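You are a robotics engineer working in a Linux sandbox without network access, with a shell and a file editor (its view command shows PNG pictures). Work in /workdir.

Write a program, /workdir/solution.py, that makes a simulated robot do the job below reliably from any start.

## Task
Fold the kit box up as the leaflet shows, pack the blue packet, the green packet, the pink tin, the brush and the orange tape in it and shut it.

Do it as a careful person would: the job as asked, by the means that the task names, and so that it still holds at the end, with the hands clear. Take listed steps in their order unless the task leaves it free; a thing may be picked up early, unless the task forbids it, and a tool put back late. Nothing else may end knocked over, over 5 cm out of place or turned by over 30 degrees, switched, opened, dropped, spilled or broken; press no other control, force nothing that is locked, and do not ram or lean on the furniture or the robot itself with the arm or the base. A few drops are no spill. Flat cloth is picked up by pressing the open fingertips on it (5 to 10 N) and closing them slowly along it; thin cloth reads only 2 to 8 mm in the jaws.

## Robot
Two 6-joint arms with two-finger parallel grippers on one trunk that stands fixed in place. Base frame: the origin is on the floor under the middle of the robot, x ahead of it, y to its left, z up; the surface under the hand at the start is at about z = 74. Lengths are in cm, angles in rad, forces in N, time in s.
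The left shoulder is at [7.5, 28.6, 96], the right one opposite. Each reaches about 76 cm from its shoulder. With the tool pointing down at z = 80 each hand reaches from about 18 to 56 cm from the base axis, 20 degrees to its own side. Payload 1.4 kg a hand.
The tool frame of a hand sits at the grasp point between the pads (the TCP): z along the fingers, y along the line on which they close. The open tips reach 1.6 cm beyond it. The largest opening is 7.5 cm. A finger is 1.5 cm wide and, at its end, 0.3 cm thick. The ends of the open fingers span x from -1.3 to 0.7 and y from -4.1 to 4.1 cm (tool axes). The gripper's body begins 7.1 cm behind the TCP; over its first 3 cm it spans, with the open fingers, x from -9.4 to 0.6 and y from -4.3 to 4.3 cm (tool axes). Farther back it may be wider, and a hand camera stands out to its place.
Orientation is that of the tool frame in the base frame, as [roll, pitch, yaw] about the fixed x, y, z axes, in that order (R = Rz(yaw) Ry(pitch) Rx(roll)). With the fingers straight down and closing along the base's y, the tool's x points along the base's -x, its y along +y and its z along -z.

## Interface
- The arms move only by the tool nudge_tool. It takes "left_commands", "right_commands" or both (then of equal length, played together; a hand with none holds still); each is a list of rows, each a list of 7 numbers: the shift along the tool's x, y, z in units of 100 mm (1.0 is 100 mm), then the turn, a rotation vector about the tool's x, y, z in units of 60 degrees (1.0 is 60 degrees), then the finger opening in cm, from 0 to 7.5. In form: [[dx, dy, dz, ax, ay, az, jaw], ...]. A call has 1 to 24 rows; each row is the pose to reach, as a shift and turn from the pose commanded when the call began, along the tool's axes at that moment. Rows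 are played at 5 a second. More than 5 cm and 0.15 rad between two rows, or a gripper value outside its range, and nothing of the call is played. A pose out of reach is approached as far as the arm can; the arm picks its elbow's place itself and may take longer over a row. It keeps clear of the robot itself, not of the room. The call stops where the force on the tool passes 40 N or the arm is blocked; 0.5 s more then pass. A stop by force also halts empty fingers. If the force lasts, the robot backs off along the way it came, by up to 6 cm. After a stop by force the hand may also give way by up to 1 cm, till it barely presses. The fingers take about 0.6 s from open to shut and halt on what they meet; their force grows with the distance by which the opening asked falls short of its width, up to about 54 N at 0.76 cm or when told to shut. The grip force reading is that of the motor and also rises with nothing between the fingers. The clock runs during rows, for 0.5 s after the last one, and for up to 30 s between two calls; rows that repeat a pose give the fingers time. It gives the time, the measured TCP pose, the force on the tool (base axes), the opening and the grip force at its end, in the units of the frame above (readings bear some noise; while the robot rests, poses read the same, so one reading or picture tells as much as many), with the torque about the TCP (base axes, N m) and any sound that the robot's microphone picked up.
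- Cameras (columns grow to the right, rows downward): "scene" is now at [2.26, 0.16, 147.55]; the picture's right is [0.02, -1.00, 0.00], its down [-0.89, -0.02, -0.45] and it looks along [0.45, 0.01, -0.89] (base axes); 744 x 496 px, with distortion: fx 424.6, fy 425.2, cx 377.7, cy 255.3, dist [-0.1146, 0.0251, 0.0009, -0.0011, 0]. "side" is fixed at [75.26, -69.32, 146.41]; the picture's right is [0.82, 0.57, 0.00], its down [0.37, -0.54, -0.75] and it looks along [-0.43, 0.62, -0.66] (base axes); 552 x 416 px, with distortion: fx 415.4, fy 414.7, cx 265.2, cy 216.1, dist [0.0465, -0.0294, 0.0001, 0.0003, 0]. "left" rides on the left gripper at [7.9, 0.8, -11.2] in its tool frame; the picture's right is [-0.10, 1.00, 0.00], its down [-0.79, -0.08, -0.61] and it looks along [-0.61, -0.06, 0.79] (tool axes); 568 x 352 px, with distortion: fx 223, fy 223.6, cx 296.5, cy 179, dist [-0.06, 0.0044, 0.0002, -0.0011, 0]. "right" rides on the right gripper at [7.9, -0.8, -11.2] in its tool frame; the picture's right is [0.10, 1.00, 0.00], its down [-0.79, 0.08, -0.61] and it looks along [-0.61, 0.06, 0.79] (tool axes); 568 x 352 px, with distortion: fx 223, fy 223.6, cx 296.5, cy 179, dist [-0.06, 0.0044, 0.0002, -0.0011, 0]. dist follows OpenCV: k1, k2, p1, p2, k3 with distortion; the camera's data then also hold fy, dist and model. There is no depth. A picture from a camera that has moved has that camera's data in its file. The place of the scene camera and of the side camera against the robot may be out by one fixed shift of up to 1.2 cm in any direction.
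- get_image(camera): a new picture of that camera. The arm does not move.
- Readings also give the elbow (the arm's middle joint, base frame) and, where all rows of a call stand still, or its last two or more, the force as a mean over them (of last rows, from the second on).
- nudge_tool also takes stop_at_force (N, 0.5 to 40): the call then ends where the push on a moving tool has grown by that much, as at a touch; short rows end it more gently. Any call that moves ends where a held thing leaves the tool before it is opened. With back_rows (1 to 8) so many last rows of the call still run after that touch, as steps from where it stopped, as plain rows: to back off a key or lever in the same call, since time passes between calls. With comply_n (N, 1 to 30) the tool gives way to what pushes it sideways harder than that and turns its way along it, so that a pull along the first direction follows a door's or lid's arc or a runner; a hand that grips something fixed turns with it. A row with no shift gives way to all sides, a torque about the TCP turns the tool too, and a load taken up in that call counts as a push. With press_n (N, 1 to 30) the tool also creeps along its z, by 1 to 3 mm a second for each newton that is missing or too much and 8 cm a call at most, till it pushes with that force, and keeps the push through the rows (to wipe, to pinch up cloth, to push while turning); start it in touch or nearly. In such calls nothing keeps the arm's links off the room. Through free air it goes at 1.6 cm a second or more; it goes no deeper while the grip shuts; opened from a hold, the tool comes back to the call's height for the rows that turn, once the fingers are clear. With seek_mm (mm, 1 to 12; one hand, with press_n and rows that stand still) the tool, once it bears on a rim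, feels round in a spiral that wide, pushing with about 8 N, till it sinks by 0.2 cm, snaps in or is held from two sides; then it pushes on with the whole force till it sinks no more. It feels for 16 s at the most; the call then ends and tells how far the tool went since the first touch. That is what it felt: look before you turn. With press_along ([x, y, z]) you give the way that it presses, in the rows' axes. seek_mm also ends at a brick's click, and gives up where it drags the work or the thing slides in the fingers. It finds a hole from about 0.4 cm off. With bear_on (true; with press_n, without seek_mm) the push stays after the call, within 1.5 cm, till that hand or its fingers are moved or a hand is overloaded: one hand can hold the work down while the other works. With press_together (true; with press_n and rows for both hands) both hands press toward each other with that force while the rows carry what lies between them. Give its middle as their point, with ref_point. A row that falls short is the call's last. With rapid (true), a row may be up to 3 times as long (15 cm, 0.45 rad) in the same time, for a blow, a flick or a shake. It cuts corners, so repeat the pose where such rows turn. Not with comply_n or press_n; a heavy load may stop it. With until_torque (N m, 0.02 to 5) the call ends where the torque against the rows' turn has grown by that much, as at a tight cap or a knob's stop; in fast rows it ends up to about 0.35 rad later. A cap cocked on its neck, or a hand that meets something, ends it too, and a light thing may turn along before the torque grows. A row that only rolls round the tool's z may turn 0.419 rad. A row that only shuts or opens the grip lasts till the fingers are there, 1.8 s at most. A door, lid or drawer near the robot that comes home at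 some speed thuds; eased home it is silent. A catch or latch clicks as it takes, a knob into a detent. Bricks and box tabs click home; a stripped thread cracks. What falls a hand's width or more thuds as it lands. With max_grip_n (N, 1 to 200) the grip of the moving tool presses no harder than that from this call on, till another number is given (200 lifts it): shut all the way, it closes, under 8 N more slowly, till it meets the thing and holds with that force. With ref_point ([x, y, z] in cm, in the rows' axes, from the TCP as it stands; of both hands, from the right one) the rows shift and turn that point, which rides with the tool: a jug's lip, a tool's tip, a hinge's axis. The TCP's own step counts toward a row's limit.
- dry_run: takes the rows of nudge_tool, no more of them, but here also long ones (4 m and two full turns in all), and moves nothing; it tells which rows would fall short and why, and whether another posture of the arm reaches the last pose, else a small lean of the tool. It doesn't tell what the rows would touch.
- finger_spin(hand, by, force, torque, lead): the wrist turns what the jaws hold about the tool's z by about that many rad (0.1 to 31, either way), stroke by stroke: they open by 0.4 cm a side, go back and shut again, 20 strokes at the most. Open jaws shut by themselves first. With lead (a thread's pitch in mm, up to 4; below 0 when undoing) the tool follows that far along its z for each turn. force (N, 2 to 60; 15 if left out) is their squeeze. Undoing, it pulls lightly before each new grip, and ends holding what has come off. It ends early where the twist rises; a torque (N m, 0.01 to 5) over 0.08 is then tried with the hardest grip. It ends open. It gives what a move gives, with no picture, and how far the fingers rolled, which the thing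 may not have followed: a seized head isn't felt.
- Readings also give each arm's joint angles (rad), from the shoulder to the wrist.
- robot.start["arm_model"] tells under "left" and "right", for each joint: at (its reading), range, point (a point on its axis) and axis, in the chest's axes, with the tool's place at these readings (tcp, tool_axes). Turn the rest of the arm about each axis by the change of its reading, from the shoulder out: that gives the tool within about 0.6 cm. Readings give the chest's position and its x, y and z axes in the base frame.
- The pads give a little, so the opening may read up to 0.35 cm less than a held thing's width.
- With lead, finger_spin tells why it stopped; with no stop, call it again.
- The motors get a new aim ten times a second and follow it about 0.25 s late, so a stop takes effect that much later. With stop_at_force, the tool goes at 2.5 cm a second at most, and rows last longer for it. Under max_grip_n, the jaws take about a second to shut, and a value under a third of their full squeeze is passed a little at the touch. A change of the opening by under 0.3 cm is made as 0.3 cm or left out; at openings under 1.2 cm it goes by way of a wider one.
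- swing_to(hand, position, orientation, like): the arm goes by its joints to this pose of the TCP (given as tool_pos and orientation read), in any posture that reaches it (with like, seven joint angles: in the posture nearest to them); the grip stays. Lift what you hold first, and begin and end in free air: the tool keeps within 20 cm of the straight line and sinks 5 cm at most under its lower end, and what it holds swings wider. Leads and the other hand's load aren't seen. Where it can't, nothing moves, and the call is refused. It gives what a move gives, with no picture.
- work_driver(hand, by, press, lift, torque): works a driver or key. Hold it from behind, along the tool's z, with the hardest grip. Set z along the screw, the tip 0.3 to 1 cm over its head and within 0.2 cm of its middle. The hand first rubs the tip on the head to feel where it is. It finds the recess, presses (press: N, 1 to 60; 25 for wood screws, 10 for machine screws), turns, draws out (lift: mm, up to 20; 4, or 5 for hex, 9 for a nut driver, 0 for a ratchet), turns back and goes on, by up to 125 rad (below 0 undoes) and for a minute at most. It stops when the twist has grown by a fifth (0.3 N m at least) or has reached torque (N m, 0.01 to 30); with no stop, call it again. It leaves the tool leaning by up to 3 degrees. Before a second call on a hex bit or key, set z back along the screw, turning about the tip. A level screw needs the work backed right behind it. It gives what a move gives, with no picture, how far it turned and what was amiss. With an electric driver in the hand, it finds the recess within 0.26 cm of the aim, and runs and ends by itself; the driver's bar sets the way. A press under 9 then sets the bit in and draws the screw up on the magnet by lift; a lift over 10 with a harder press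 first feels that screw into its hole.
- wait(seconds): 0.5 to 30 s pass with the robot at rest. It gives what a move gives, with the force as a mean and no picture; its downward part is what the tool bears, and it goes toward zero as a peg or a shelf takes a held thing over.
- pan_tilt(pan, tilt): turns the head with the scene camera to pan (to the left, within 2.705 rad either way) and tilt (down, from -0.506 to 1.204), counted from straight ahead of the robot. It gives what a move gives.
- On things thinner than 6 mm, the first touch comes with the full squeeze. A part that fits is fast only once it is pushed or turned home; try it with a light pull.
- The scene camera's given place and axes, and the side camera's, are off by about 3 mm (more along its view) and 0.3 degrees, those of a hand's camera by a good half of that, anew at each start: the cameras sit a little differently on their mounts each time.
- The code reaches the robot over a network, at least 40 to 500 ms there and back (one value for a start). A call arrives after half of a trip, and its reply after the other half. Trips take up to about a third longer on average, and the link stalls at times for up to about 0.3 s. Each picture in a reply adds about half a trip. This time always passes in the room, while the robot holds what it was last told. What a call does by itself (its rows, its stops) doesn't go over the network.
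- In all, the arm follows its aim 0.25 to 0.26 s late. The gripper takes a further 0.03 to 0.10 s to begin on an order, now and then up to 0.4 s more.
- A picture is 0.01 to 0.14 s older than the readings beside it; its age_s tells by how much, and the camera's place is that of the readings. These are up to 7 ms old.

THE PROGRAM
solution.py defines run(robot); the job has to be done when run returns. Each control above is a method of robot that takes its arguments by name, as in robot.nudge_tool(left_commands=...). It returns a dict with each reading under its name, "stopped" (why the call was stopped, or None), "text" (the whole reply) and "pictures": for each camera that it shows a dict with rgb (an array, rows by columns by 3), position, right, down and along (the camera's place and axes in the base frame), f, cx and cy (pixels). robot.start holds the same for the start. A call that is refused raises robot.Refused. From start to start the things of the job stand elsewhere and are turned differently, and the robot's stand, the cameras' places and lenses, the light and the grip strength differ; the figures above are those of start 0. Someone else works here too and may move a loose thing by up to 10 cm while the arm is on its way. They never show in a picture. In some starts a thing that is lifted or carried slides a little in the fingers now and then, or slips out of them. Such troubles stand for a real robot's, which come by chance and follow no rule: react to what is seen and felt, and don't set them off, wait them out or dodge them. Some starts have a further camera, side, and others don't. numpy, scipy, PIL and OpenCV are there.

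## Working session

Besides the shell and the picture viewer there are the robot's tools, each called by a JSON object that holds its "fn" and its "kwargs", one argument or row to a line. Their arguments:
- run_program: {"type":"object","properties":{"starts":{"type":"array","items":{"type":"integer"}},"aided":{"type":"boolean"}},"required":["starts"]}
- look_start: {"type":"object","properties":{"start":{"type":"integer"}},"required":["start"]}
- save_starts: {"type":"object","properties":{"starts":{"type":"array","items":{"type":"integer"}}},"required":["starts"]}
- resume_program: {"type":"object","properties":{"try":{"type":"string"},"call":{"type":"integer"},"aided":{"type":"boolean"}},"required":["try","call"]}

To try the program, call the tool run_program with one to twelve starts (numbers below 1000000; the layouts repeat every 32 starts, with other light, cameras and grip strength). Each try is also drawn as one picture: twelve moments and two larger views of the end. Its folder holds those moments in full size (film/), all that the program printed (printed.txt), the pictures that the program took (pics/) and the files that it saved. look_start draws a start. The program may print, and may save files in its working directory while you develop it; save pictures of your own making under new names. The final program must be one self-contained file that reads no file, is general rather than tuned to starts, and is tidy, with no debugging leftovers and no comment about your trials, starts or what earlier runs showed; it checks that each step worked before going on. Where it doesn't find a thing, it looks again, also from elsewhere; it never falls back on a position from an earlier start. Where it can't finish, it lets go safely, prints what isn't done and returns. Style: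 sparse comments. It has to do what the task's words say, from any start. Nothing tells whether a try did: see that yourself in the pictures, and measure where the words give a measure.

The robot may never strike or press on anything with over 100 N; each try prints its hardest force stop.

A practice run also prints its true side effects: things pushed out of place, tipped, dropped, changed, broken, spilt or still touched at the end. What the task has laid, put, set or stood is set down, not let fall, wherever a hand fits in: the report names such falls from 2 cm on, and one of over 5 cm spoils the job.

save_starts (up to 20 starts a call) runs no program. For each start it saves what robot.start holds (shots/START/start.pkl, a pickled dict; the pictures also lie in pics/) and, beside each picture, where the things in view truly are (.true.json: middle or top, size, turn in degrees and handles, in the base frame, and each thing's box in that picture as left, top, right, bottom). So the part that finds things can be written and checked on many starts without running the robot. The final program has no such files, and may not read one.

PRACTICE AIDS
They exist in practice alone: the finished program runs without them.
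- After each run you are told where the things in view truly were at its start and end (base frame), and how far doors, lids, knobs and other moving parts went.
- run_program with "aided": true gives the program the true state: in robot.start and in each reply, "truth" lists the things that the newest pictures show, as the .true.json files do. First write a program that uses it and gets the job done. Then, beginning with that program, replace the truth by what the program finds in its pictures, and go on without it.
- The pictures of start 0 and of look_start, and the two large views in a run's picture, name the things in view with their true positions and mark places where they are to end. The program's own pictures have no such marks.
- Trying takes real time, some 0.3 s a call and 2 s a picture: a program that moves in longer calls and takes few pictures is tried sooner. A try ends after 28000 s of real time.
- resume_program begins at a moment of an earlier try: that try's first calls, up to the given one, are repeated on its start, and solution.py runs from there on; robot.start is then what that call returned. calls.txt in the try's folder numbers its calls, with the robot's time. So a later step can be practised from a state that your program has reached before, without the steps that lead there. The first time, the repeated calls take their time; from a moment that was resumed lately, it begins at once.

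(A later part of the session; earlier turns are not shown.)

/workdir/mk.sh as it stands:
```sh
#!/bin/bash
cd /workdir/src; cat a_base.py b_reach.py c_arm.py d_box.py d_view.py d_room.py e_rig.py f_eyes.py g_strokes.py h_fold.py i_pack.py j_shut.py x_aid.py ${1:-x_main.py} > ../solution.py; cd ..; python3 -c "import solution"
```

```bash
cd /workdir; ./mk.sh; cat src/e_rig.py src/c_arm.py
```

```text
# ---------------------------------------------------------------- moving

def badness(margins):
    return np.exp(-margins.clip(-20)).sum(1) + 25 * (margins.min(1) < 0)


class Plan:
    """The alternative of a stroke that a hand is to play."""

    def __init__(self, arm, stroke, i, score, margin):
        self.arm, self.hand, self.stroke = arm, arm.name, stroke.only([i])
        self.keys, self.index, self.score, self.margin = stroke.keys(i), stroke.index[i], score, margin

    def balls(self):
        return self.stroke.balls(self.arm.side)[0]


class Rig:
    """Both arms: playing waypoints, choosing among strokes and travelling clear of things."""

    def __init__(self, robot):
        self.robot = robot
        self.arms = {hand: Arm(hand, robot.start) for hand in HANDS}
        self.room, self.box = Room(), None
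        self.random = np.random.default_rng(0)
        self.heard, self.last, self.failures, self.cramped = '', None, [], False

    def note(self, reply):
        for arm in self.arms.values():
            arm.read(reply)
        self.heard += reply['text']
        return reply

    def play(self, arm, aims, jaws, hold=1, **options):
        rows = []
        for aim, last, jaw in zip(aims, [arm.cmd] + aims, jaws):
            (p0, R0), (p1, R1) = arm.fk(last)[:2], arm.fk(aim)[:2]
            n = int(max(norm(p1 - p0) / 4.5, norm(logr(R0.T @ R1)) / .135)) + 1
            rows += [(last + (aim - last) * i / n, float(np.clip(jaw, 0, 7.5))) for i in range(1, n + 1)]
        rows += rows[-1:] * hold
        for i in range(0, len(rows), 24):
            (p0, R0), commands = arm.aim, []
            for arm.cmd, arm.jaw in rows[i:i + 24]:
                p, R = arm.aim = arm.fk(arm.cmd)[:2]
                commands.append([*(R0.T @ (p - p0) / 10), *(logr(R0.T @ R) / (60 * DEG)), arm.jaw])
            reply = self.note(self.robot.nudge_tool(**{arm.name + '_commands': commands}, **options))
            if reply['stopped']:
                for each in self.arms.values():
                    each.lose_track(each.q)
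                raise Trouble(f"the {arm.name} arm {reply['stopped']}")
            short = re.search(r'out of reach[^:]*: row (\d+)', reply['text'])
            if short:
                arm.lose_track(rows[i + int(short[1]) - 1][0])
                raise Trouble(f'the {arm.name} arm fell short')

    def move(self, arm, keys, step=2., **options):
        """Go through waypoints in straight lines."""
        theta, (p0, R0), push0, jaw0 = arm.way, arm.planned(), arm.force, arm.jaw
        track, jaws = [], []
        for p, R, jaw, force, moment in keys:
            push, turn = np.r_[force, moment], logr(R0.T @ R)
            n = int(max(norm(p - p0) / step, norm(turn) / min(.11, step * .06), norm(force - push0[:3]) / 4)) + 1
            for t in np.arange(1, n + 1) / n:
                Rt = R0 @ rotv(turn * t)
                theta = arm.ik(p0 + (p - p0) * t - Rt @ TIP, Rt, theta)[0]
                track.append((theta, push0 + (push - push0) * t))
                jaws.append(jaw0 + (jaw - jaw0) * t if jaw > 0 else 0.)
            p0, R0, push0, jaw0 = p, R, push, jaw
        self.play(arm, arm.commands(track), jaws, **options)

    def settle(self, arm, waypoint, bias, limit):
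        """Go to a waypoint against an unknown load; gives how far beyond it the arm had to aim."""
        for again in range(4):
            self.move(arm, [key(waypoint[0] + bias, *waypoint[1:])], step=1.)
            better = np.clip(bias + waypoint[0] - arm.pose()[0], -limit, limit)
            if norm(better - bias) < .25:
                break
            bias = better
        return bias

    def grip(self, arm, jaw, force=200, hold=2):
        self.play(arm, [arm.cmd], [jaw], hold=hold, max_grip_n=force)
        return arm.width

    def obstacles(self, skip=()):
        points = [self.box.world(self.box.raised(skip))] if self.box else []
        return np.vstack(points + [self.room.loose(skip)])

    def shunned(self, hand, stroke):
        """What it costs each alternative to resemble one that has failed."""
        return sum(4 * np.exp(-norm(stroke.tip[:, 0] - f.keys[0][0]) / 4 - norm(norm(stroke.R[:, 0] - f.keys[0][1])) / .4)
                   for f in self.failures if f.hand == hand)

    def choose(self, stroke, points=None, others=None, hands=HANDS, paired=False):
        """The best alternative of a stroke, by its margins to the arm's limits and to things."""
        best = None
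        for hand in hands:
            arm, s = self.arms[hand], stroke
            tip, R, twist = strained(s.tip, s.R, s.force)
            q, spare = posture(arm.side, s.tip, s.R)[:2]
            jump = abs(np.diff(q, axis=1)).max((1, 2), initial=0)
            M = np.c_[np.minimum(spare, posture(arm.side, tip, R)[1]).min(1) - 1, (.22 - twist.max(1)) * 40, (1.3 - jump) * 6,
                      2 * floor_gap(s.tip, s.R, s.jaw).min(1), self.room.footing(s.tip, s.R, s.jaw, s.force)]
            cost = s.cost + self.shunned(hand, s)
            rank = badness(M) + cost
            order = np.argsort(rank)
            for first in range(0, len(order), 250):
                keep = order[first:first + 250]
                if best and rank[keep[0]] > min(best.score, 30):
                    break
                part = s.only(keep)
                balls = part.balls(arm.side)
                planned = balls[:, :s.tip.shape[1]]
                margins = [M[keep], 2 * plate_gap(balls).min(1) - .4, self.room.gap(planned).min(1),
                           planned[..., len(BALLS):, 2].min((1, 2)) - TABLE - 5]
                if points is not None:
                    margins.append(2 * hand_gap(part.tip, part.R, part.jaw, points).min(1))
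                if paired:
                    margins.append(np.min([arm_gap(balls[:, k], other) for k, other in enumerate(others[:s.tip.shape[1]])], 0) - 2.5)
                elif others is not None:
                    margins.append(arm_gap(balls, others).min(1) - 3)
                margins = np.column_stack(margins)
                score = badness(margins) + cost[keep]
                i = score.argmin()
                if best is None or score[i] < best.score:
                    best = Plan(arm, part, i, score[i], margins[i].min())
                    best.margins = margins[i]
        return best

    def clearances(self, arm, q, jaw, points, carried):
        tip, R = tip_pose(arm.side, q)
        forearm = posture(arm.side, tip, R)[2]
        balls = covering(tip, R, jaw, forearm)
        low = np.minimum(floor_gap(tip, R, jaw), tip[..., 2] - abs(R[..., 2, 1]) * jaw / 2 - TABLE)
        gaps = [plate_gap(balls) + 1, self.room.gap(balls), arm_gap(balls, self.arms[OTHER[arm.name]].balls()) - 2,
                low - 1 - carried, hand_gap(tip - carried * EZ, R, jaw, points), hand_gap(tip, R, jaw, points),
                np.maximum(norm(forearm[..., :2] - vec(2, 0)) - 12, 10 - forearm[..., 0]).min(-1)]
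        return np.stack(gaps, -1)

    def travel(self, arm, goal, carried=0., speed=.13):
        """Go by the joints to a waypoint, round whatever is in the way."""
        tip, R, jaw = goal[:3]
        start, end = arm.way, arm.ik(tip - R @ TIP, R, posture(arm.side, tip, R)[0])[0]
        wide, points = max(jaw, arm.width), self.obstacles()
        ends = self.clearances(arm, np.array([start, end]), wide, points, carried)

        def samples(route):
            legs = [np.linspace(a, b, int(abs(b - a).max() / speed) + 2)[1:] for a, b in zip(route, route[1:])]
            return np.vstack(legs)

        def lifted(q, by):
            return q - by * vec(0, 1, 0, -.5, 0, 0)

        best = None
        for attempt in range(120):
            if attempt < 4:
                by = .12 * attempt
                route = [start, lifted(start, by), lifted(end, by), end] if by else [start, end]
            else:
                noise = self.random.normal(size=(2, 6)) * vec(.2, .2, .2, .3, .3, .3) * min(2., attempt / 30)
                share = self.random.uniform(0, .4, 2)
                vias = np.array([start + (end - start) * share[0], end + (start - end) * share[1]])
                route = [start, *np.clip(lifted(vias, self.random.uniform(0, .45)) + noise, LOW + .1, HIGH - .1), end]
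            q = samples(route)
            need = np.minimum.reduce([np.full((len(q), 1), 2.) + 0 * ends[0]] +
                                     [e - .2 + 3 * abs(q - at).max(1)[:, None] for e, at in zip(ends, (start, end))])
            slack = (self.clearances(arm, q, wide, points, carried) - need).min()
            if best is None or slack > best[0]:
                best = slack, q
            if slack > 0:
                break
        if best[0] < -1.2:
            raise Cramped(f'no free way for the {arm.name} arm')
        self.play(arm, arm.commands([(q, np.zeros(6)) for q in best[1]]), [jaw] * len(best[1]))

    def park(self, arm, others=None):
        """Draw an arm back, clear of where the other one is and is going."""
        turn, reach = grid((-10, 5, 20, 35, 50), (21, 26))
        out = along(np.cos(turn * DEG), EX) + along(arm.side * np.sin(turn * DEG), EY)
        stroke = Stroke([key(vec(6, 30 * arm.side, 97) + along(reach, out), frame(.2 * out - EZ, -out), arm.jaw)],
                        cost=abs(turn - 35) / 50 + reach / 100)
        there = self.arms[OTHER[arm.name]].balls()
        plan = self.choose(stroke, others=there if others is None else np.vstack([there, others]), hands=[arm.name])
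        if norm(arm.planned()[0] - plan.keys[0][0]) > 1:
            self.travel(arm, plan.keys[0])

    def begin(self, plan):
        self.park(self.arms[OTHER[plan.hand]], plan.balls())
        self.last = plan
        self.travel(plan.arm, plan.keys[0])

    def withdraw(self, arm):
        """Let go, back away from the work and take up the thread after a stop."""
        for attempt in range(3):
            try:
                tip, R = arm.pose()
                jaw = 7.5 if arm.width > .5 else 3.
                if tip[2] < TABLE + 20 and attempt < 2:
                    self.move(arm, [key(tip, R, arm.jaw)])
                    self.grip(arm, jaw)
                    back, up, inward = grid((0, 2, 4.5), (0, 3, 6), (0, 3, 6))
                    away = tip - along(back, R[:, 2])
                    end = away + along(up, EZ) + along(inward, unit((vec(6, 30 * arm.side, 0) - tip) * vec(1, 1, 0)))
                    stroke = Stroke([key(away, R, jaw), key(end, R, jaw)], cost=9 - back - .7 * up + .2 * inward)
                    self.move(arm, self.choose(stroke, others=self.arms[OTHER[arm.name]].balls(), hands=[arm.name]).keys)
                if arm.lost:
                    q, (p, R) = arm.q.copy(), arm.fk(arm.q)[:2]
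                    self.note(self.robot.swing_to(hand=arm.name, position=list(p), like=list(np.insert(q, 2, 0)),
                                                  orientation=list(Rotation.from_matrix(R).as_euler('xyz'))))
                    arm.cmd, arm.aim, arm.goal, arm.lost = q, (p, R), None, False
                return
            except (Trouble, self.robot.Refused):
                continue


# ---------------------------------------------------------------- arms

JOINTS = [0, 1, 3, 4, 5, 6]
STIFF = vec(80, 80, 80, 10, 10, 10)                      # N m / rad
DRAG, LOAD_DRAG = vec(.42, .42, .36, .11, .115, .115), 0.15
FLEX = vec(.04, .04, .03, .42, .35, .35) * DEG           # rad / N m, beyond the encoders
PLAY = vec(.16, .07, .02, .03, .08, .06) * DEG


class Arm:
    """Kinematics of one arm and a model of its soft joints."""

    def __init__(self, name, start):
        m, chest = start['arm_model'][name], np.array(start['chest position'])
        self.name, self.side = name, 1 if name == 'left' else -1
        self.q0 = np.array(m['at'])[JOINTS]
        self.lo, self.hi = np.array(m['range'])[JOINTS].T
        self.points = np.array(m['point'])[JOINTS] + chest
        self.axes = np.array([unit(m['axis'][j]) for j in JOINTS])
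        self.gens = [(skew(a), skew(a) @ skew(a)) for a in self.axes]
        self.p0 = np.array(m['tcp']) + chest
        self.R0 = Rotation.from_matrix(np.array(m['tool_axes']).T).as_matrix()
        self.offset = np.zeros(6)
        self.read(start)
        self.cmd = self.q.copy()
        self.aim = self.fk(self.q)[:2]
        self.jaw = self.width
        self.rub = np.zeros(6)
        self.force = np.zeros(6)
        self.goal = None
        self.way = self.q.copy()
        self.lost = False

    def fk(self, q):
        R, t = np.eye(3), np.zeros(3)
        P, A = np.empty((6, 3)), np.empty((6, 3))
        d = q - self.q0
        s, c = np.sin(d), 1 - np.cos(d)
        for i, (K, KK) in enumerate(self.gens):
            P[i], A[i] = R @ self.points[i] + t, R @ self.axes[i]
            R = R + R @ (s[i] * K + c[i] * KK)
            t = P[i] - R @ self.points[i]
        return R @ self.p0 + t, R @ self.R0, P, A

    def ik(self, p, R, q, steps=40):
        """Joint angles for a TCP pose, and what is left of the error in cm."""
        q = np.array(q, float)
        for _ in range(steps):
            pc, Rc, P, A = self.fk(q)
            e = np.concatenate([p - pc, 20 * logr(R @ Rc.T)])
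            if e @ e < 1e-5:
                break
            J = np.vstack([cross(A, pc - P).T, 20 * A.T])
            d = np.linalg.solve(J.T @ J + np.eye(6) * min(4., .05 + e @ e), J.T @ e)
            new = np.clip(q + d * min(1., .5 / max(abs(d).max(), 1e-9)), self.lo, self.hi)
            if abs(new - q).max() < 1e-5:
                break
            q = new
        return q, float(np.sqrt(e @ e))

    def read(self, reply):
        p = np.array(reply[self.name + '_tool_pos'])
        R = Rotation.from_euler('xyz', reply[self.name + '_orientation']).as_matrix()
        self.q = self.ik(p, R, np.array(reply[self.name + '_joint angles'])[JOINTS])[0]
        self.width, self.squeeze = reply[self.name + '_grip_width'], reply[self.name + '_finger_force']

    def planned(self):
        p, R = self.fk(self.way)[:2]
        return p + R @ TIP, R

    def balls(self):
        poses = self.planned(), (self.aim[0] + self.aim[1] @ TIP, self.aim[1])
        return np.array([covering(tip, R, self.jaw, posture(self.side, tip, R)[2]) for tip, R in poses])

    def lose_track(self, cmd):
        self.cmd, self.aim, self.goal = cmd, self.fk(cmd)[:2], None
        self.force = np.zeros(6)
        self.way, self.lost = self.true_q(), True

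    def torques(self, q, force):
        """Joint torques of the arm's weight and of a push by the tool."""
        p, R, P, A = self.fk(q)
        mass = vec(0, 1.2, 1., .45, .35, .6) * 9.8
        at = np.array([P[0], (P[1] + P[2]) / 2, (P[2] + P[3]) / 2, P[4], P[5], p + R @ vec(-4, 0, -8)])
        moment = np.cumsum((mass[:, None] * at)[::-1], 0)[::-1] - np.cumsum(mass[::-1])[::-1, None] * P
        weight = (cross(moment, -EZ) * A).sum(1) / 100
        return weight, (cross(A, p + R @ TIP - P) @ force[:3] + A @ force[3:]) / 100

    def hidden(self, q, force, rub):
        """True joint angles minus read ones."""
        weight, push = self.torques(q, force)
        return self.offset + FLEX * (weight - push) - PLAY * rub

    def true_q(self):
        return self.q + self.hidden(self.q, self.force, self.rub)

    def pose(self):
        p, R = self.fk(self.true_q())[:2]
        return p + R @ TIP, R

    def lag(self):
        """Joint torques that the motors exert beyond the arm's weight."""
        return (self.cmd - self.q) * STIFF

    def felt(self):
        """The push of the tool, as the joints' deflection shows it."""
        p, R, P, A = self.fk(self.q)
        weight, push = self.torques(self.q, self.force)
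        drag = DRAG + LOAD_DRAG * abs(push - weight)
        J = cross(A, p + R @ TIP - P) / 100 / drag[:, None]
        return np.linalg.lstsq(J, self.lag() / drag - self.rub, rcond=None)[0]

    def commands(self, track):
        """Motor aims for a list of (true joint angles, push): deflection and friction are added in."""
        out, last, rub = [], self.q if self.goal is None else self.goal, self.rub
        for theta, force in track:
            weight, push = self.torques(theta, force)
            q = theta - self.offset - FLEX * (weight - push)
            rub = np.clip(rub + (q - last) / (0.12 * DEG), -1, 1)
            last = q
            drag = DRAG + LOAD_DRAG * abs(push - weight)
            out.append(np.clip(q + PLAY * rub + (push + rub * drag) / STIFF, self.lo + .004, self.hi - .004))
        self.rub, self.goal, self.force, self.way = rub, last, np.array(track[-1][1], float), track[-1][0]
        return out
```

{"fn": "run_program", "kwargs": {
  "starts": [1,4,6,13,14,15,29,2],
  "aided": true
}}

```text
start 1: the program ran to its end; ended at 1702 s after 831 calls; force stops 0; side effects: none; picture: runs/089_start1/film.png
truly, at the start (base frame, cm): kit box middle [44.6, -15.5, 74.1], turned 18.0 degrees; blue packet middle [29.3, -46.2, 74.9], turned 70.0 degrees; kit box inside top [44.5, -15.3, 74.3], turned 18.0 degrees; green packet middle [43.1, -52.0, 74.9], turned 75.0 degrees; pink tin middle [47.4, -41.3, 74.8], turned -176.0 degrees; brush middle [63.3, 35.3, 74.9], turned 104.0 degrees; orange tape middle [30.4, 41.8, 74.9], turned -122.0 degrees; kit box left side middle [32.5, -19.4, 74.1], turned to 0.0 degrees (shut 90.0, open 0.0); kit box left front ear middle [36.1, -30.6, 74.1], turned to -0.0 degrees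 (shut 90.0, open 0.0); kit box left back ear middle [28.9, -8.3, 74.1], turned to 0.0 degrees (shut 90.0, open 0.0); kit box front wall middle [48.2, -26.6, 74.1], turned to -0.0 degrees (shut 90.0, open 0.0); kit box wall top middle [49.1, -29.4, 74.1], turned to -0.0 degrees (shut 90.0, open 0.0); kit box inner wall middle [50.0, -32.1, 74.1], turned to -0.0 degrees (shut 90.0, open 0.0); kit box back wall middle [41.0, -4.3, 74.1], turned to -0.0 degrees (shut 90.0, open 0.0); kit box lid flap middle [34.2, 16.5, 74.1], turned to 0.0 degrees (shut 90.0, open 0.0); kit box left lid wing middle [26.3, 3.0, 74.1], turned to 0.0 degrees (shut 90.0, open 0.0)
truly, at the end (base frame, cm): kit box middle [40.4, -7.5, 74.1], turned -3.0 degrees; blue packet middle [34.9, -3.8, 75.2], turned -93.0 degrees; kit box inside top [40.4, -7.3, 74.3], turned -3.0 degrees; green packet middle [45.3, -4.2, 75.2], turned -91.0 degrees; pink tin middle [43.4, -10.3, 75.1], turned -71.0 degrees; orange tape middle [36.2, -10.5, 75.2], turned 54.0 degrees; kit box left front ear middle [32.7, -16.0, 76.7], turned to 89.6 degrees (shut 90.0, open 0.0); kit box wall top middle [40.0, -16.4, 79.3], turned to 82.6 degrees (shut 90.0, open 0.0); kit box front wall middle [40.0, -16.7, 76.7], turned to 89.5 degrees (shut 90.0, open 0.0); kit box inner wall middle [40.0, -16.0, 76.8], turned to 96.6 degrees (shut 90.0, open 0.0); kit box lid flap middle [40.0, -15.5, 76.5], turned to 85.3 degrees (shut 90.0, open 0.0); kit box left side middle [30.2, -7.0, 76.7], turned to 89.6 degrees (shut 90.0, open 0.0); kit box right front ear middle [47.2, -16.7, 76.7], turned to 89.6 degrees (shut 90.0, open 0.0); kit box left lid wing middle [30.7, -6.6, 76.9], turned to 90.0 degrees (shut 90.0, open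 0.0); kit box lid middle [40.4, -6.8, 78.9], turned to 94.5 degrees (shut 90.0, open 0.0)
truly, parts that move: kit box left side turns from 90 (shut) to 0 (open) degrees: 0 at the start, 0 to 157.3 on the way, 89.6 at the end; kit box left front ear turns from 90 (shut) to 0 (open) degrees: -0 at the start, -58.2 to 168.2 on the way, 89.6 at the end; kit box left back ear turns from 90 (shut) to 0 (open) degrees: 0 at the start, -66 to 168.4 on the way, 89.7 at the end; kit box front wall turns from 90 (shut) to 0 (open) degrees: -0 at the start, -0.2 to 90.7 on the way, 89.5 at the end; kit box wall top turns from 90 (shut) to 0 (open) degrees: -0 at the start, -0 to 84.6 on the way, 82.6 at the end; kit box inner wall turns from 90 (shut) to 0 (open) degrees: -0 at the start, -1.4 to 110.6 on the way, 96.6 at the end; kit box back wall turns from 90 (shut) to 0 (open) degrees: -0 at the start, -2.2 to 90.5 on the way, 87.7 at the end; kit box lid flap turns from 90 (shut) to 0 (open) degrees: 0 at the start, 0 to 130.7 on the way, 85.3 at the end

start 4: the program ran to its end; ended at 1753 s after 889 calls; force stops 2, the hardest at 41 N; side effects: none; picture: runs/089_start4/film.png
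truly, at the start (base frame, cm): kit box middle [47.6, -4.0, 74.1], turned 2.0 degrees; blue packet middle [66.5, -30.0, 74.9], turned -73.0 degrees; kit box inside top [47.6, -3.8, 74.3], turned 2.0 degrees; green packet middle [56.8, -35.4, 74.9], turned 11.0 degrees; pink tin middle [48.4, -46.1, 74.8], turned 81.0 degrees; brush middle [48.3, 37.9, 74.9], turned 5.0 degrees; orange tape middle [63.0, 34.1, 74.9], turned -2.0 degrees; kit box lid flap middle [46.7, 29.7, 74.1], turned to 0.0 degrees (shut 90.0, open 0.0); kit box left lid wing middle [35.3, 18.9, 74.1], turned to 0.0 degrees (shut 90.0, open 0.0); kit box lid middle [47.0, 18.9, 74.1], turned to 0.0 degrees (shut 90.0, open 0.0); kit box left front ear middle [35.3, -16.1, 74.1], turned to -0.0 degrees (shut 90.0, open 0.0); kit box inner wall middle [48.1, -21.5, 74.1], turned to -0.0 degrees (shut 90.0, open 0.0); kit box right lid wing middle [58.7, 19.6, 74.1], turned to 0.0 degrees (shut 90.0, open 0.0); kit box wall top middle [48.0, -18.6, 74.1], turned to -0.0 degrees (shut 90.0, open 0.0)
truly, at the end (base frame, cm): kit box middle [46.3, 4.1, 74.1], turned 17.0 degrees; blue packet middle [40.1, 5.9, 75.2], turned 107.0 degrees; kit box inside top [46.2, 4.3, 74.3], turned 17.0 degrees; green packet middle [50.5, 6.6, 75.2], turned 86.0 degrees; brush middle [45.0, 7.2, 75.2], turned -74.0 degrees; orange tape middle [43.7, -0.3, 75.2], turned -66.0 degrees; kit box left back ear middle [36.7, 10.5, 76.7], turned to 89.5 degrees (shut 90.0, open 0.0); kit box back wall middle [43.6, 13.0, 76.7], turned to 87.7 degrees (shut 90.0, open 0.0); kit box left front ear middle [41.9, -6.5, 76.7], turned to 89.6 degrees (shut 90.0, open 0.0)
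truly, parts that move: kit box lid flap turns from 90 (shut) to 0 (open) degrees: 0 at the start, 0 to 132.1 on the way, 85.3 at the end; kit box left lid wing turns from 90 (shut) to 0 (open) degrees: 0 at the start, 0 to 172 on the way, 89.6 at the end; kit box lid turns from 90 (shut) to 0 (open) degrees: 0 at the start, -1.5 to 94.4 on the way, 94.4 at the end; kit box left front ear turns from 90 (shut) to 0 (open) degrees: -0 at the start, -18.5 to 168.4 on the way, 89.6 at the end; kit box inner wall turns from 90 (shut) to 0 (open) degrees: -0 at the start, -1.5 to 109.3 on the way, 94.1 at the end; kit box right lid wing turns from 90 (shut) to 0 (open) degrees: 0 at the start, 0 to 172 on the way, 92.3 at the end; kit box wall top turns from 90 (shut) to 0 (open) degrees: -0 at the start, -0 to 95.4 on the way, 85.1 at the end; kit box front wall turns from 90 (shut) to 0 (open) degrees: -0 at the start, -0.3 to 91.8 on the way, 89.5 at the end

start 6: the program ran to its end; ended at 385 s after 196 calls; force stops 8, the hardest at 49 N; side effects: none; picture: runs/089_start6/film.png
truly, at the start (base frame, cm): kit box middle [44.1, -13.2, 74.1], turned 11.0 degrees; blue packet middle [47.0, -42.8, 74.9], turned 25.0 degrees; kit box inside top [44.1, -13.0, 74.3], turned 11.0 degrees; green packet middle [54.1, -53.3, 74.9], turned 97.0 degrees; pink tin middle [66.6, -28.3, 74.8], turned -65.0 degrees; brush middle [40.7, 30.8, 74.9], turned 32.0 degrees; orange tape middle [44.0, 40.1, 74.9], turned -26.0 degrees; kit box left front ear middle [33.8, -27.1, 74.1], turned to -0.0 degrees (shut 90.0, open 0.0); kit box front wall middle [46.3, -24.7, 74.1], turned to -0.0 degrees (shut 90.0, open 0.0); kit box wall top middle [46.8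, -27.5, 74.1], turned to -0.0 degrees (shut 90.0, open 0.0); kit box left side middle [31.6, -15.5, 74.1], turned to 0.0 degrees (shut 90.0, open 0.0); kit box left lid wing middle [28.4, 7.5, 74.1], turned to 0.0 degrees (shut 90.0, open 0.0); kit box inner wall middle [47.4, -30.3, 74.1], turned to -0.0 degrees (shut 90.0, open 0.0); kit box left back ear middle [29.5, -4.0, 74.1], turned to 0.0 degrees (shut 90.0, open 0.0); kit box lid middle [39.9, 9.4, 74.1], turned to -0.0 degrees (shut 90.0, open 0.0); kit box back wall middle [42.0, -1.6, 74.1], turned to -0.0 degrees (shut 90.0, open 0.0)
truly, at the end (base frame, cm): kit box middle [50.5, -7.9, 74.1], turned 21.0 degrees; blue packet middle [47.0, -42.8, 74.9], turned 25.0 degrees; kit box inside top [50.4, -7.8, 74.3], turned 21.0 degrees; green packet middle [54.1, -53.3, 74.9], turned 97.0 degrees; pink tin middle [66.6, -28.3, 74.8], turned -65.0 degrees; brush middle [40.7, 30.8, 74.9], turned 32.0 degrees; orange tape middle [44.0, 40.1, 74.9], turned -26.0 degrees; kit box lid flap middle [38.2, 23.4, 74.2], turned to 0.0 degrees (shut 90.0, open 0.0); kit box left front ear middle [43.2, -23.5, 75.1], turned to 0.7 degrees (shut 90.0, open 0.0); kit box left side middle [38.8, -12.5, 75.1], turned to 21.0 degrees (shut 90.0, open 0.0); kit box left lid wing middle [31.1, 9.4, 74.2], turned to 1.3 degrees (shut 90.0, open 0.0); kit box lid middle [42.1, 13.4, 74.1], turned to -0.0 degrees (shut 90.0, open 0.0)
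truly, parts that move: kit box left front ear turns from 90 (shut) to 0 (open) degrees: -0 at the start, -0 to 2 on the way, 0.7 at the end; kit box front wall turns from 90 (shut) to 0 (open) degrees: -0 at the start, -0 to 1.1 on the way, 0.4 at the end; kit box wall top turns from 90 (shut) to 0 (open) degrees: -0 at the start, -0.1 to -0 on the way, 0 at the end; kit box left side turns from 90 (shut) to 0 (open) degrees: 0 at the start, 0 to 41.3 on the way, 21 at the end; kit box left lid wing turns from 90 (shut) to 0 (open) degrees: 0 at the start, 0 to 1.3 on the way, 1.3 at the end; kit box inner wall turns from 90 (shut) to 0 (open) degrees: -0 at the start, -0.1 to -0 on the way, -0 at the end; kit box left back ear turns from 90 (shut) to 0 (open) degrees: 0 at the start, 0 to 1.1 on the way, 1 at the end; kit box lid turns from 90 (shut) to 0 (open) degrees: -0 at the start, -0.3 to -0 on the way, -0 at the end

start 13: the program ran to its end; ended at 1499 s after 849 calls; force stops 2, the hardest at 40 N; side effects: none; picture: runs/089_start13/film.png
truly, at the start (base frame, cm): kit box middle [39.8, -2.5, 74.1], turned -17.0 degrees; blue packet middle [61.4, -26.0, 74.9], turned 58.0 degrees; kit box inside top [39.8, -2.3, 74.3], turned -17.0 degrees; green packet middle [34.3, -40.6, 74.9], turned -105.0 degrees; pink tin middle [43.5, -30.0, 74.8], turned 167.0 degrees; brush middle [37.7, 46.2, 74.9], turned 52.0 degrees; orange tape middle [55.7, 41.0, 74.9], turned 147.0 degrees; kit box left back ear middle [31.1, 12.4, 74.1], turned to 0.0 degrees (shut 90.0, open 0.0); kit box left lid wing middle [35.5, 23.2, 74.1], turned to 0.0 degrees (shut 90.0, open 0.0); kit box back wall middle [43.2, 8.7, 74.1], turned to -0.0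 degrees (shut 90.0, open 0.0); kit box lid middle [46.6, 19.4, 74.1], turned to 0.0 degrees (shut 90.0, open 0.0); kit box left side middle [27.6, 1.3, 74.1], turned to 0.0 degrees (shut 90.0, open 0.0); kit box lid flap middle [49.8, 29.7, 74.1], turned to 0.0 degrees (shut 90.0, open 0.0); kit box right lid wing middle [57.8, 16.2, 74.1], turned to 0.0 degrees (shut 90.0, open 0.0); kit box right back ear middle [55.4, 4.9, 74.1], turned to 0.0 degrees (shut 90.0, open 0.0); kit box right side middle [51.9, -6.3, 74.1], turned to 0.0 degrees (shut 90.0, open 0.0)
truly, at the end (base frame, cm): kit box middle [41.5, -2.4, 74.1], turned 1.0 degrees; blue packet middle [35.3, 1.6, 75.2], turned 95.0 degrees; kit box inside top [41.5, -2.2, 74.3], turned 1.0 degrees; green packet middle [46.0, 1.2, 75.2], turned 92.0 degrees; pink tin middle [44.3, -5.5, 75.1], turned -109.0 degrees; brush middle [40.8, 0.9, 75.2], turned -90.0 degrees; orange tape middle [37.3, -5.7, 75.2], turned 49.0 degrees; kit box lid flap middle [40.7, 30.2, 76.0], turned to 59.6 degrees (shut 90.0, open 0.0); kit box left lid wing middle [31.3, 20.7, 76.1], turned to 91.9 degrees (shut 90.0, open 0.0); kit box lid middle [41.0, 20.5, 74.2], turned to -0.0 degrees (shut 90.0, open 0.0); kit box left front ear middle [34.4, -11.4, 76.8], turned to 89.6 degrees (shut 90.0, open 0.0); kit box right lid wing middle [50.6, 21.1, 76.1], turned to 92.7 degrees (shut 90.0, open 0.0); kit box wall top middle [41.6, -11.2, 79.3], turned to 81.8 degrees (shut 90.0, open 0.0); kit box front wall middle [41.7, -11.6, 76.7], turned to 89.5 degrees (shut 90.0, open 0.0); kit box inner wall middle [41.6, -10.8, 76.8], turned to 97.3 degrees (shut 90.0, open 0.0); kit box left back ear middle [33.9, 6.4, 76.8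], turned to 87.7 degrees (shut 90.0, open 0.0)
truly, parts that move: kit box left back ear turns from 90 (shut) to 0 (open) degrees: 0 at the start, -15.5 to 168.9 on the way, 87.7 at the end; kit box left lid wing turns from 90 (shut) to 0 (open) degrees: 0 at the start, 0 to 172 on the way, 91.9 at the end; kit box back wall turns from 90 (shut) to 0 (open) degrees: -0 at the start, -1.3 to 2.8 on the way, 0 at the end; kit box lid turns from 90 (shut) to 0 (open) degrees: 0 at the start, -2.3 to 3.2 on the way, -0 at the end; kit box left side turns from 90 (shut) to 0 (open) degrees: 0 at the start, 0 to 144.9 on the way, 88.8 at the end; kit box lid flap turns from 90 (shut) to 0 (open) degrees: 0 at the start, 0 to 118.1 on the way, 59.6 at the end; kit box right lid wing turns from 90 (shut) to 0 (open) degrees: 0 at the start, 0 to 172 on the way, 92.7 at the end; kit box right back ear turns from 90 (shut) to 0 (open) degrees: 0 at the start, -46.9 to 144 on the way, 82 at the end

start 14: the program ran to its end; ended at 1933 s after 855 calls; force stops 1, the hardest at 40 N; side effects: none; picture: runs/089_start14/film.png
truly, at the start (base frame, cm): kit box middle [48.4, -6.0, 74.1], turned 6.0 degrees; blue packet middle [55.9, -34.0, 74.9], turned -132.0 degrees; kit box inside top [48.3, -5.8, 74.3], turned 6.0 degrees; green packet middle [46.2, -47.1, 74.9], turned -34.0 degrees; pink tin middle [68.1, -36.1, 74.8], turned 173.0 degrees; brush middle [43.4, 50.3, 74.9], turned -57.0 degrees; orange tape middle [42.3, 34.6, 74.9], turned 94.0 degrees; kit box left lid wing middle [34.4, 16.0, 74.1], turned to 0.0 degrees (shut 90.0, open 0.0); kit box left back ear middle [34.5, 4.3, 74.1], turned to 0.0 degrees (shut 90.0, open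 0.0); kit box left side middle [35.7, -7.3, 74.1], turned to 0.0 degrees (shut 90.0, open 0.0); kit box lid middle [46.1, 16.8, 74.1], turned to 0.0 degrees (shut 90.0, open 0.0); kit box back wall middle [47.2, 5.6, 74.1], turned to -0.0 degrees (shut 90.0, open 0.0); kit box lid flap middle [45.0, 27.5, 74.1], turned to 0.0 degrees (shut 90.0, open 0.0); kit box left front ear middle [36.9, -19.0, 74.1], turned to -0.0 degrees (shut 90.0, open 0.0); kit box right lid wing middle [57.7, 18.3, 74.1], turned to 0.0 degrees (shut 90.0, open 0.0); kit box inner wall middle [50.1, -23.4, 74.1], turned to -0.0 degrees (shut 90.0, open 0.0)
truly, at the end (base frame, cm): kit box middle [46.6, 7.1, 74.1], turned 23.0 degrees; blue packet middle [39.9, 8.4, 75.2], turned -66.0 degrees; kit box inside top [46.6, 7.3, 74.3], turned 23.0 degrees; pink tin middle [50.3, 4.4, 75.1], turned -67.0 degrees; brush middle [45.3, 10.2, 75.2], turned 111.0 degrees; orange tape middle [44.1, 3.1, 75.2], turned 90.0 degrees; kit box left back ear middle [36.5, 12.4, 76.7], turned to 89.8 degrees (shut 90.0, open 0.0); kit box back wall middle [43.0, 15.7, 76.7], turned to 87.7 degrees (shut 90.0, open 0.0); kit box right back ear middle [49.9, 18.1, 76.6], turned to 89.5 degrees (shut 90.0, open 0.0); kit box lid middle [46.3, 7.8, 78.9], turned to 94.5 degrees (shut 90.0, open 0.0); kit box left lid wing middle [37.6, 3.8, 76.9], turned to 92.2 degrees (shut 90.0, open 0.0)
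truly, parts that move: kit box left lid wing turns from 90 (shut) to 0 (open) degrees: 0 at the start, 0 to 172 on the way, 92.2 at the end; kit box left back ear turns from 90 (shut) to 0 (open) degrees: 0 at the start, -21.2 to 163.5 on the way, 89.8 at the end; kit box left side turns from 90 (shut) to 0 (open) degrees: 0 at the start, 0 to 146.9 on the way, 89.6 at the end; kit box lid turns from 90 (shut) to 0 (open) degrees: 0 at the start, -0.9 to 94.5 on the way, 94.5 at the end; kit box back wall turns from 90 (shut) to 0 (open) degrees: -0 at the start, -4.3 to 90.5 on the way, 87.7 at the end; kit box lid flap turns from 90 (shut) to 0 (open) degrees: 0 at the start, 0 to 128.9 on the way, 85.3 at the end; kit box left front ear turns from 90 (shut) to 0 (open) degrees: -0 at the start, -21.1 to 168 on the way, 89.6 at the end; kit box right lid wing turns from 90 (shut) to 0 (open) degrees: 0 at the start, 0 to 172 on the way, 90.6 at the end

start 15: the program ran to its end; ended at 1603 s after 868 calls; force stops 2, the hardest at 40 N; side effects: wj kit is still touched; picture: runs/089_start15/film.png
truly, at the start (base frame, cm): kit box middle [42.2, -1.2, 74.1], turned -21.0 degrees; blue packet middle [33.6, -26.2, 74.9], turned 51.0 degrees; kit box inside top [42.3, -1.1, 74.3], turned -21.0 degrees; green packet middle [45.7, -33.4, 74.9], turned 141.0 degrees; pink tin middle [54.9, -23.4, 74.8], turned -99.0 degrees; brush middle [40.7, 37.8, 74.9], turned -4.0 degrees; orange tape middle [50.8, 57.0, 74.9], turned 40.0 degrees; kit box left front ear middle [26.1, -7.5, 74.1], turned to -0.0 degrees (shut 90.0, open 0.0); kit box wall top middle [36.9, -14.8, 74.1], turned to -0.0 degrees (shut 90.0, open 0.0); kit box front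 wall middle [37.9, -12.2, 74.1], turned to -0.0 degrees (shut 90.0, open 0.0); kit box inner wall middle [35.8, -17.5, 74.1], turned to -0.0 degrees (shut 90.0, open 0.0); kit box left side middle [30.4, 3.4, 74.1], turned to 0.0 degrees (shut 90.0, open 0.0); kit box left back ear middle [34.7, 14.3, 74.1], turned to 0.0 degrees (shut 90.0, open 0.0); kit box right front ear middle [49.7, -16.8, 74.1], turned to -0.0 degrees (shut 90.0, open 0.0); kit box left lid wing middle [39.9, 24.7, 74.1], turned to 0.0 degrees (shut 90.0, open 0.0); kit box right side middle [54.1, -5.9, 74.1], turned to 0.0 degrees (shut 90.0, open 0.0)
truly, at the end (base frame, cm): kit box middle [46.6, 2.3, 74.1], turned -2.0 degrees; blue packet middle [33.6, -26.2, 74.9], turned 51.0 degrees; kit box inside top [46.6, 2.5, 74.3], turned -2.0 degrees; green packet middle [45.7, -33.4, 74.9], turned 141.0 degrees; pink tin middle [54.9, -23.4, 74.8], turned -99.0 degrees; brush middle [30.2, 43.0, 74.9], turned 24.0 degrees; orange tape middle [50.8, 57.0, 74.9], turned 40.0 degrees; kit box back wall middle [47.1, 14.0, 74.2], turned to 0.2 degrees (shut 90.0, open 0.0); kit box inner wall middle [46.2, -7.7, 79.8], turned to 73.0 degrees (shut 90.0, open 0.0); kit box left back ear middle [39.5, 11.6, 76.9], turned to 86.7 degrees (shut 90.0, open 0.0); kit box wall top middle [46.1, -10.0, 78.5], turned to 33.9 degrees (shut 90.0, open 0.0); kit box right back ear middle [54.5, 11.2, 76.9], turned to 81.6 degrees (shut 90.0, open 0.0); kit box front wall middle [46.2, -8.4, 76.2], turned to 52.2 degrees (shut 90.0, open 0.0); kit box left side middle [36.3, 2.7, 76.7], turned to 86.6 degrees (shut 90.0, open 0.0); kit box right front ear middle [53.7, -7.1, 76.9], turned to 84.0 degrees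 (shut 90.0, open 0.0); kit box left front ear middle [38.9, -6.3, 76.9], turned to 88.2 degrees (shut 90.0, open 0.0)
truly, parts that move: kit box left front ear turns from 90 (shut) to 0 (open) degrees: -0 at the start, -61 to 166.6 on the way, 88.2 at the end; kit box wall top turns from 90 (shut) to 0 (open) degrees: -0 at the start, -0 to 60.7 on the way, 33.9 at the end; kit box front wall turns from 90 (shut) to 0 (open) degrees: -0 at the start, -3.6 to 90.7 on the way, 52.2 at the end; kit box inner wall turns from 90 (shut) to 0 (open) degrees: -0 at the start, -0 to 122.4 on the way, 73 at the end; kit box left side turns from 90 (shut) to 0 (open) degrees: 0 at the start, 0 to 157 on the way, 86.6 at the end; kit box left back ear turns from 90 (shut) to 0 (open) degrees: 0 at the start, -60.9 to 168.3 on the way, 86.7 at the end; kit box right front ear turns from 90 (shut) to 0 (open) degrees: -0 at the start, -38 to 157.7 on the way, 84 at the end; kit box left lid wing turns from 90 (shut) to 0 (open) degrees: 0 at the start, 0 to 0.3 on the way, 0.3 at the end

start 29: the program ran to its end; ended at 1521 s after 813 calls; force stops 2, the hardest at 40 N; side effects: wj kit lid is still touched; picture: runs/089_start29/film.png
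truly, at the start (base frame, cm): kit box middle [52.3, -10.4, 74.1], turned 14.0 degrees; blue packet middle [49.1, -47.2, 74.9], turned 163.0 degrees; kit box inside top [52.3, -10.2, 74.3], turned 14.0 degrees; green packet middle [52.8, -37.2, 74.9], turned 50.0 degrees; pink tin middle [66.1, -37.0, 74.8], turned -148.0 degrees; brush middle [41.4, 41.9, 74.9], turned 26.0 degrees; orange tape middle [50.4, 33.9, 74.9], turned -16.0 degrees; kit box lid flap middle [44.1, 22.3, 74.1], turned to 0.0 degrees (shut 90.0, open 0.0); kit box left front ear middle [42.8, -24.9, 74.1], turned to -0.0 degrees (shut 90.0, open 0.0); kit box lid middle [46.7, 11.8, 74.1], turned to 0.0 degrees (shut 90.0, open 0.0); kit box left lid wing middle [35.3, 9.3, 74.1], turned to 0.0 degrees (shut 90.0, open 0.0); kit box right lid wing middle [58.0, 15.0, 74.1], turned to 0.0 degrees (shut 90.0, open 0.0)
truly, at the end (base frame, cm): kit box middle [42.1, -11.3, 74.2], turned 2.0 degrees; blue packet middle [49.1, -47.2, 74.9], turned 163.0 degrees; kit box inside top [42.1, -11.2, 74.3], turned 2.0 degrees; green packet middle [52.8, -37.2, 74.9], turned 50.0 degrees; pink tin middle [66.1, -37.0, 74.8], turned -148.0 degrees; brush middle [43.6, 42.7, 74.9], turned 40.0 degrees; orange tape middle [52.4, 33.9, 74.9], turned -3.0 degrees; kit box lid middle [41.3, 11.6, 74.1], turned to 0.2 degrees (shut 90.0, open 0.0); kit box inner wall middle [42.4, -21.3, 79.8], turned to 72.8 degrees (shut 90.0, open 0.0); kit box back wall middle [41.7, 0.4, 74.2], turned to -0.2 degrees (shut 90.0, open 0.0); kit box wall top middle [42.5, -23.7, 78.5], turned to 33.9 degrees (shut 90.0, open 0.0); kit box front wall middle [42.4, -22.1, 76.2], turned to 51.9 degrees (shut 90.0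, open 0.0); kit box left back ear middle [34.1, -2.6, 77.0], turned to 85.5 degrees (shut 90.0, open 0.0); kit box left front ear middle [34.8, -20.5, 77.0], turned to 88.1 degrees (shut 90.0, open 0.0); kit box left lid wing middle [29.6, 11.5, 74.2], turned to 0.2 degrees (shut 90.0, open 0.0); kit box right front ear middle [49.9, -20.2, 77.0], turned to 83.3 degrees (shut 90.0, open 0.0)
truly, parts that move: kit box lid flap turns from 90 (shut) to 0 (open) degrees: 0 at the start, 0 to 0.1 on the way, 0.1 at the end; kit box left front ear turns from 90 (shut) to 0 (open) degrees: -0 at the start, -45.8 to 169.3 on the way, 88.1 at the end; kit box lid turns from 90 (shut) to 0 (open) degrees: 0 at the start, -0.5 to 7.8 on the way, 0.2 at the end; kit box left lid wing turns from 90 (shut) to 0 (open) degrees: 0 at the start, 0 to 0.7 on the way, 0.2 at the end; kit box right lid wing turns from 90 (shut) to 0 (open) degrees: 0 at the start, 0 to 0.2 on the way, 0.2 at the end; kit box left side turns from 90 (shut) to 0 (open) degrees: 0 at the start, 0 to 152.7 on the way, 82.6 at the end; kit box inner wall turns from 90 (shut) to 0 (open) degrees: -0 at the start, -0.7 to 122.1 on the way, 72.8 at the end; kit box back wall turns from 90 (shut) to 0 (open) degrees: -0 at the start, -3 to 3 on the way, -0.2 at the end

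start 2: the program ran to its end; ended at 1526 s after 754 calls; force stops 5, the hardest at 40 N; side effects: none; picture: runs/089_start2/film.png
truly, at the start (base frame, cm): kit box middle [47.6, -2.0, 74.1], turned -12.0 degrees; blue packet middle [62.6, -43.4, 74.9], turned -2.0 degrees; kit box inside top [47.6, -1.8, 74.3], turned -12.0 degrees; green packet middle [55.2, -33.0, 74.9], turned -62.0 degrees; pink tin middle [64.6, -27.5, 74.8], turned 5.0 degrees; brush middle [47.6, 49.9, 74.9], turned 17.0 degrees; orange tape middle [41.3, 35.8, 74.9], turned 69.0 degrees; kit box left back ear middle [37.6, 12.1, 74.1], turned to 0.0 degrees (shut 90.0, open 0.0); kit box left side middle [35.2, 0.7, 74.1], turned to 0.0 degrees (shut 90.0, open 0.0); kit box left lid wing middle [41.0, 23.2, 74.1], turned to 0.0 degrees (shut 90.0, open 0.0); kit box left front ear middle [32.7, -10.8, 74.1], turned to -0.0 degrees (shut 90.0, open 0.0); kit box back wall middle [50.1, 9.5, 74.1], turned to -0.0 degrees (shut 90.0, open 0.0); kit box lid middle [52.4, 20.5, 74.1], turned to 0.0 degrees (shut 90.0, open 0.0); kit box front wall middle [45.1, -13.4, 74.1], turned to -0.0 degrees (shut 90.0, open 0.0); kit box wall top middle [44.5, -16.3, 74.1], turned to -0.0 degrees (shut 90.0, open 0.0); kit box inner wall middle [43.9, -19.0, 74.1], turned to -0.0 degrees (shut 90.0, open 0.0)
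truly, at the end (base frame, cm): kit box middle [41.6, -0.9, 74.1], turned 2.0 degrees; blue packet middle [35.6, 2.4, 75.2], turned 93.0 degrees; kit box inside top [41.6, -0.8, 74.3], turned 2.0 degrees; green packet middle [45.9, 3.0, 75.2], turned 92.0 degrees; pink tin middle [44.5, -3.4, 75.1], turned 62.0 degrees; brush middle [41.2, 2.5, 75.2], turned -89.0 degrees; orange tape middle [38.0, -4.2, 75.2], turned -38.0 degrees; kit box left front ear middle [34.7, -10.1, 76.7], turned to 89.6 degrees (shut 90.0, open 0.0); kit box left back ear middle [33.9, 7.6, 76.7], turned to 89.9 degrees (shut 90.0, open 0.0); kit box wall top middle [42.0, -9.8, 79.3], turned to 78.9 degrees (shut 90.0, open 0.0); kit box front wall middle [42.0, -10.1, 76.7], turned to 89.6 degrees (shut 90.0, open 0.0); kit box back wall middle [41.2, 8.3, 76.7], turned to 87.7 degrees (shut 90.0, open 0.0); kit box inner wall middle [42.0, -9.4, 76.9], turned to 100.2 degrees (shut 90.0, open 0.0); kit box lid flap middle [41.9, -8.9, 76.5], turned to 85.3 degrees (shut 90.0, open 0.0)
truly, parts that move: kit box left back ear turns from 90 (shut) to 0 (open) degrees: 0 at the start, -20.4 to 168.9 on the way, 89.9 at the end; kit box left side turns from 90 (shut) to 0 (open) degrees: 0 at the start, 0 to 146.6 on the way, 89.6 at the end; kit box left lid wing turns from 90 (shut) to 0 (open) degrees: 0 at the start, 0 to 172 on the way, 90 at the end; kit box left front ear turns from 90 (shut) to 0 (open) degrees: -0 at the start, -20.3 to 167.4 on the way, 89.6 at the end; kit box back wall turns from 90 (shut) to 0 (open) degrees: -0 at the start, -1 to 90.5 on the way, 87.7 at the end; kit box lid turns from 90 (shut) to 0 (open) degrees: 0 at the start, -0.2 to 94.5 on the way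, 94.5 at the end; kit box front wall turns from 90 (shut) to 0 (open) degrees: -0 at the start, -0.3 to 91.7 on the way, 89.6 at the end; kit box wall top turns from 90 (shut) to 0 (open) degrees: -0 at the start, -0 to 94.4 on the way, 78.9 at the end
```

```bash
cd /workdir; cat /tmp/lg.sh; /tmp/lg.sh 089_start6 200 | head -60; cat runs/089_start6/forces.txt | head -50 | cut -c1-220
```

```text
#!/bin/bash
grep -v '^    [0-9]* stopped' runs/$1/log.txt | sed -e 's/ (the readings are from after the stop); the commanded pose is now the measured one//; s/; the commanded pose is now the measured one//; s/the force on the tool passed its limit at//; s/  */ /g; s/\[ /[/g; s/\. / /g' | cut -c1-${2:-170}
43 68s cal None [29.5 100.2 -61.2 55.8] [68.5 8.5 0.3] {'blue ': 0.6, 'green': 0.6, 'pink ': 0.6, 'orang': 0.6, 'brush': 0.2} | [44 -13 11.] [0.3 0.3 -0.5] 
checkpoint cal call 44
57 100s pinch r m0.6 side- [37.] [6.3 18.2 3.7 0.1] | [44 -13 10.] s- 2/3
folding the side-: the right arm stopped in row 1 (right hand): 40 N
71 131s review None | [44 -13 11.] 
84 162s pinch r m1.2 side- [32.] [5.6 20 4.7 18.7] | [45 -13 11.] [0.3 0.2 0.3] s- 17/18
folding the side-: the right arm stopped in row 5 (right hand): 49 N
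97 194s review None | [45 -13 11.] [0.4 0.2 0.4] 
folding the side-: the right arm stopped in row 5 (right hand): 40 N
108 212s review None | [45 -12 13.] [0.3 0.3 -0.2] s- 11/15
folding the side-: the right arm stopped in row 4 (right hand): 40 N
119 231s review None | [45 -12 13.] [0.3 0.3 -0.2] 
folding the side-: the right arm stopped in row 4 (right hand): 40 N
131 255s review None | [46 -12 14.] [0.3 0.3 0.1] 
folding the side-: the panel is not between the fingers
143 281s review None | [45 -11 15.] s- 8/12
folding the side-: the right arm stopped in row 1 (right hand): 40 N
156 306s review None | [45 -11 15.] [0.3 0.2 -0.5] s- 14/17
folding the side-: the left arm stopped in row 4 (left hand): 40 N
170 336s review None | [45 -11 15.] [0.4 0.2 -0.5] 
folding the side-: the right arm stopped in row 4 (right hand): 40 N
181 354s review None | [45 -11 15.] [0.4 0.2 -0.5] 
folding the side-: the right arm stopped in row 14 (right hand): the held thing left the tool
196 385s review None | [51 -8 21.] [0.3 0.2 0.5] s- 20/21
Traceback (most recent call last):
 File "solution.py", line 2283, in run
 try: f()
 ~^^
 File "solution.py", line 1871, in sides
 self.fold(name)
 ~~~~~~~~~^^^^^^
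 File "solution.py", line 1723, in fold
 self.persist('folding the ' + name, lambda: self.box.angle[name] > enough, step, 12, [name])
 ~~~~~~~~~~~~^^^^^^^^^^^^^^^^^^^^^^^^^^^^^^^^^^^^^^^^^^^^^^^^^^^^^^^^^^^^^^^^^^^^^^^^^^^^^^^^
 File "solution.py", line 1713, in persist
 raise Trouble(what + ' is not done')
<run_path>.Trouble: folding the side- is not done

49 r plan [  2.9   0.5 -28. ] read [-6.  -1.2 29. ] felt [  0.7   0.1 -27.9] q [ 0.5  0.4  2.3  0.3  1.5 -1.2] tip [ 32.1 -18.1  74.1] z [ 0.   0.1 -1. ] w 6.5 
50 r plan [  2.9   0.5 -28. ] read [-9.9 -1.8 28.9] felt [  0.7   0.1 -28. ] q [ 0.5  0.4  2.3  0.3  1.5 -1.2] tip [ 32.1 -18.1  74.1] z [ 0.   0.1 -1. ] w 6.3 
52 r plan [ -6.5  -1.2 -22.6] read [ 6.5  1.3 21. ] felt [-10.5  -2.1 -21.2] q [ 0.4  1.   1.4  1.4  1.3 -1.4] tip [ 33.  -17.9  75.8] z [-0.6  0.  -0.8] w 3.7 
63 r plan [  3.    0.5 -28. ] read [-6.1 -1.3 29.3] felt [  0.5  -0.2 -27.1] q [0.2 0.4 2.4 0.3 1.7 1.5] tip [ 32.4 -23.1  74. ] z [ 0.  -0.1 -1. ] w 6.5 
76 r plan [  2.9   0.6 -28. ] read [-5.  -0.5 28.2] felt [  0.9  -1.3 -26.6] q [0.5 0.4 2.3 0.4 1.7 1.9] tip [ 30.8 -12.7  74. ] z [ 0.1 -0.1 -1. ] w 6.6 
77 r plan [  2.9   0.6 -28. ] read [-4.2 -0.1 28.2] felt [  0.7  -1.3 -26.3] q [0.5 0.4 2.3 0.4 1.7 1.9] tip [ 31.3 -12.5  74. ] z [ 0.1 -0.1 -1. ] w 5.6 
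79 r plan [ -5.7  -1.1 -23.6] read [ 4.1  1.  23.2] felt [ -9.7  -2.5 -22.8] q [0.4 0.9 1.5 1.3 1.5 1.8] tip [ 31.3 -12.4  75.9] z [-0.5 -0.2 -0.8] w 4.7 
136 r plan [ 0.  0. -3.] read [-12.2  -7.4  20.5] felt [ 10.3   7.8 -22. ] q [ 0.4  0.3  2.9 -0.5  1.6  1.7] tip [ 30.4 -16.   73.6] z [ 0.4  0.1 -0.9] w 2.9 
137 r plan [ 0.  0. -3.] read [-13.2  -8.   23. ] felt [ 11.    8.3 -23.5] q [ 0.4  0.3  2.9 -0.5  1.6  1.7] tip [ 30.3 -16.1  73.6] z [ 0.5  0.1 -0.9] w 2.8 
148 r plan [  2.9   0.8 -28. ] read [-5.3 -0.6 27.8] felt [  1.1  -1.3 -27.6] q [0.6 0.5 2.2 0.4 1.7 1.9] tip [ 31.9 -11.6  74.1] z [ 0.1 -0.1 -1. ] w 6.5 
161 l plan [ 0.  0. -3.] read [-8.2  5.7 13.5] felt [ 4.5 -3.4 -8. ] q [ 1.2  0.9  1.6 -0.1  1.9 -0.4] tip [ 32.1 -18.2  75.9] z [ 0.6 -0.5 -0.7] w 4.0 
185 r plan [ 0.  0. -3.] read [-13.8   4.6  20.9] felt [ 7.9 -2.2 -9.5] q [ 0.8  0.4  2.7 -0.2  2.1 -1.1] tip [ 32.2 -22.2  75.3] z [ 0.5 -0.2 -0.8] w 3.7 
186 r plan [ 0.  0. -3.] read [-13.9   6.3  21.4] felt [ 14.   -5.  -16.8] q [ 0.8  0.4  2.7 -0.2  2.1 -1.1] tip [ 32.2 -22.3  74.9] z [ 0.5 -0.2 -0.8] w 2.0 
```

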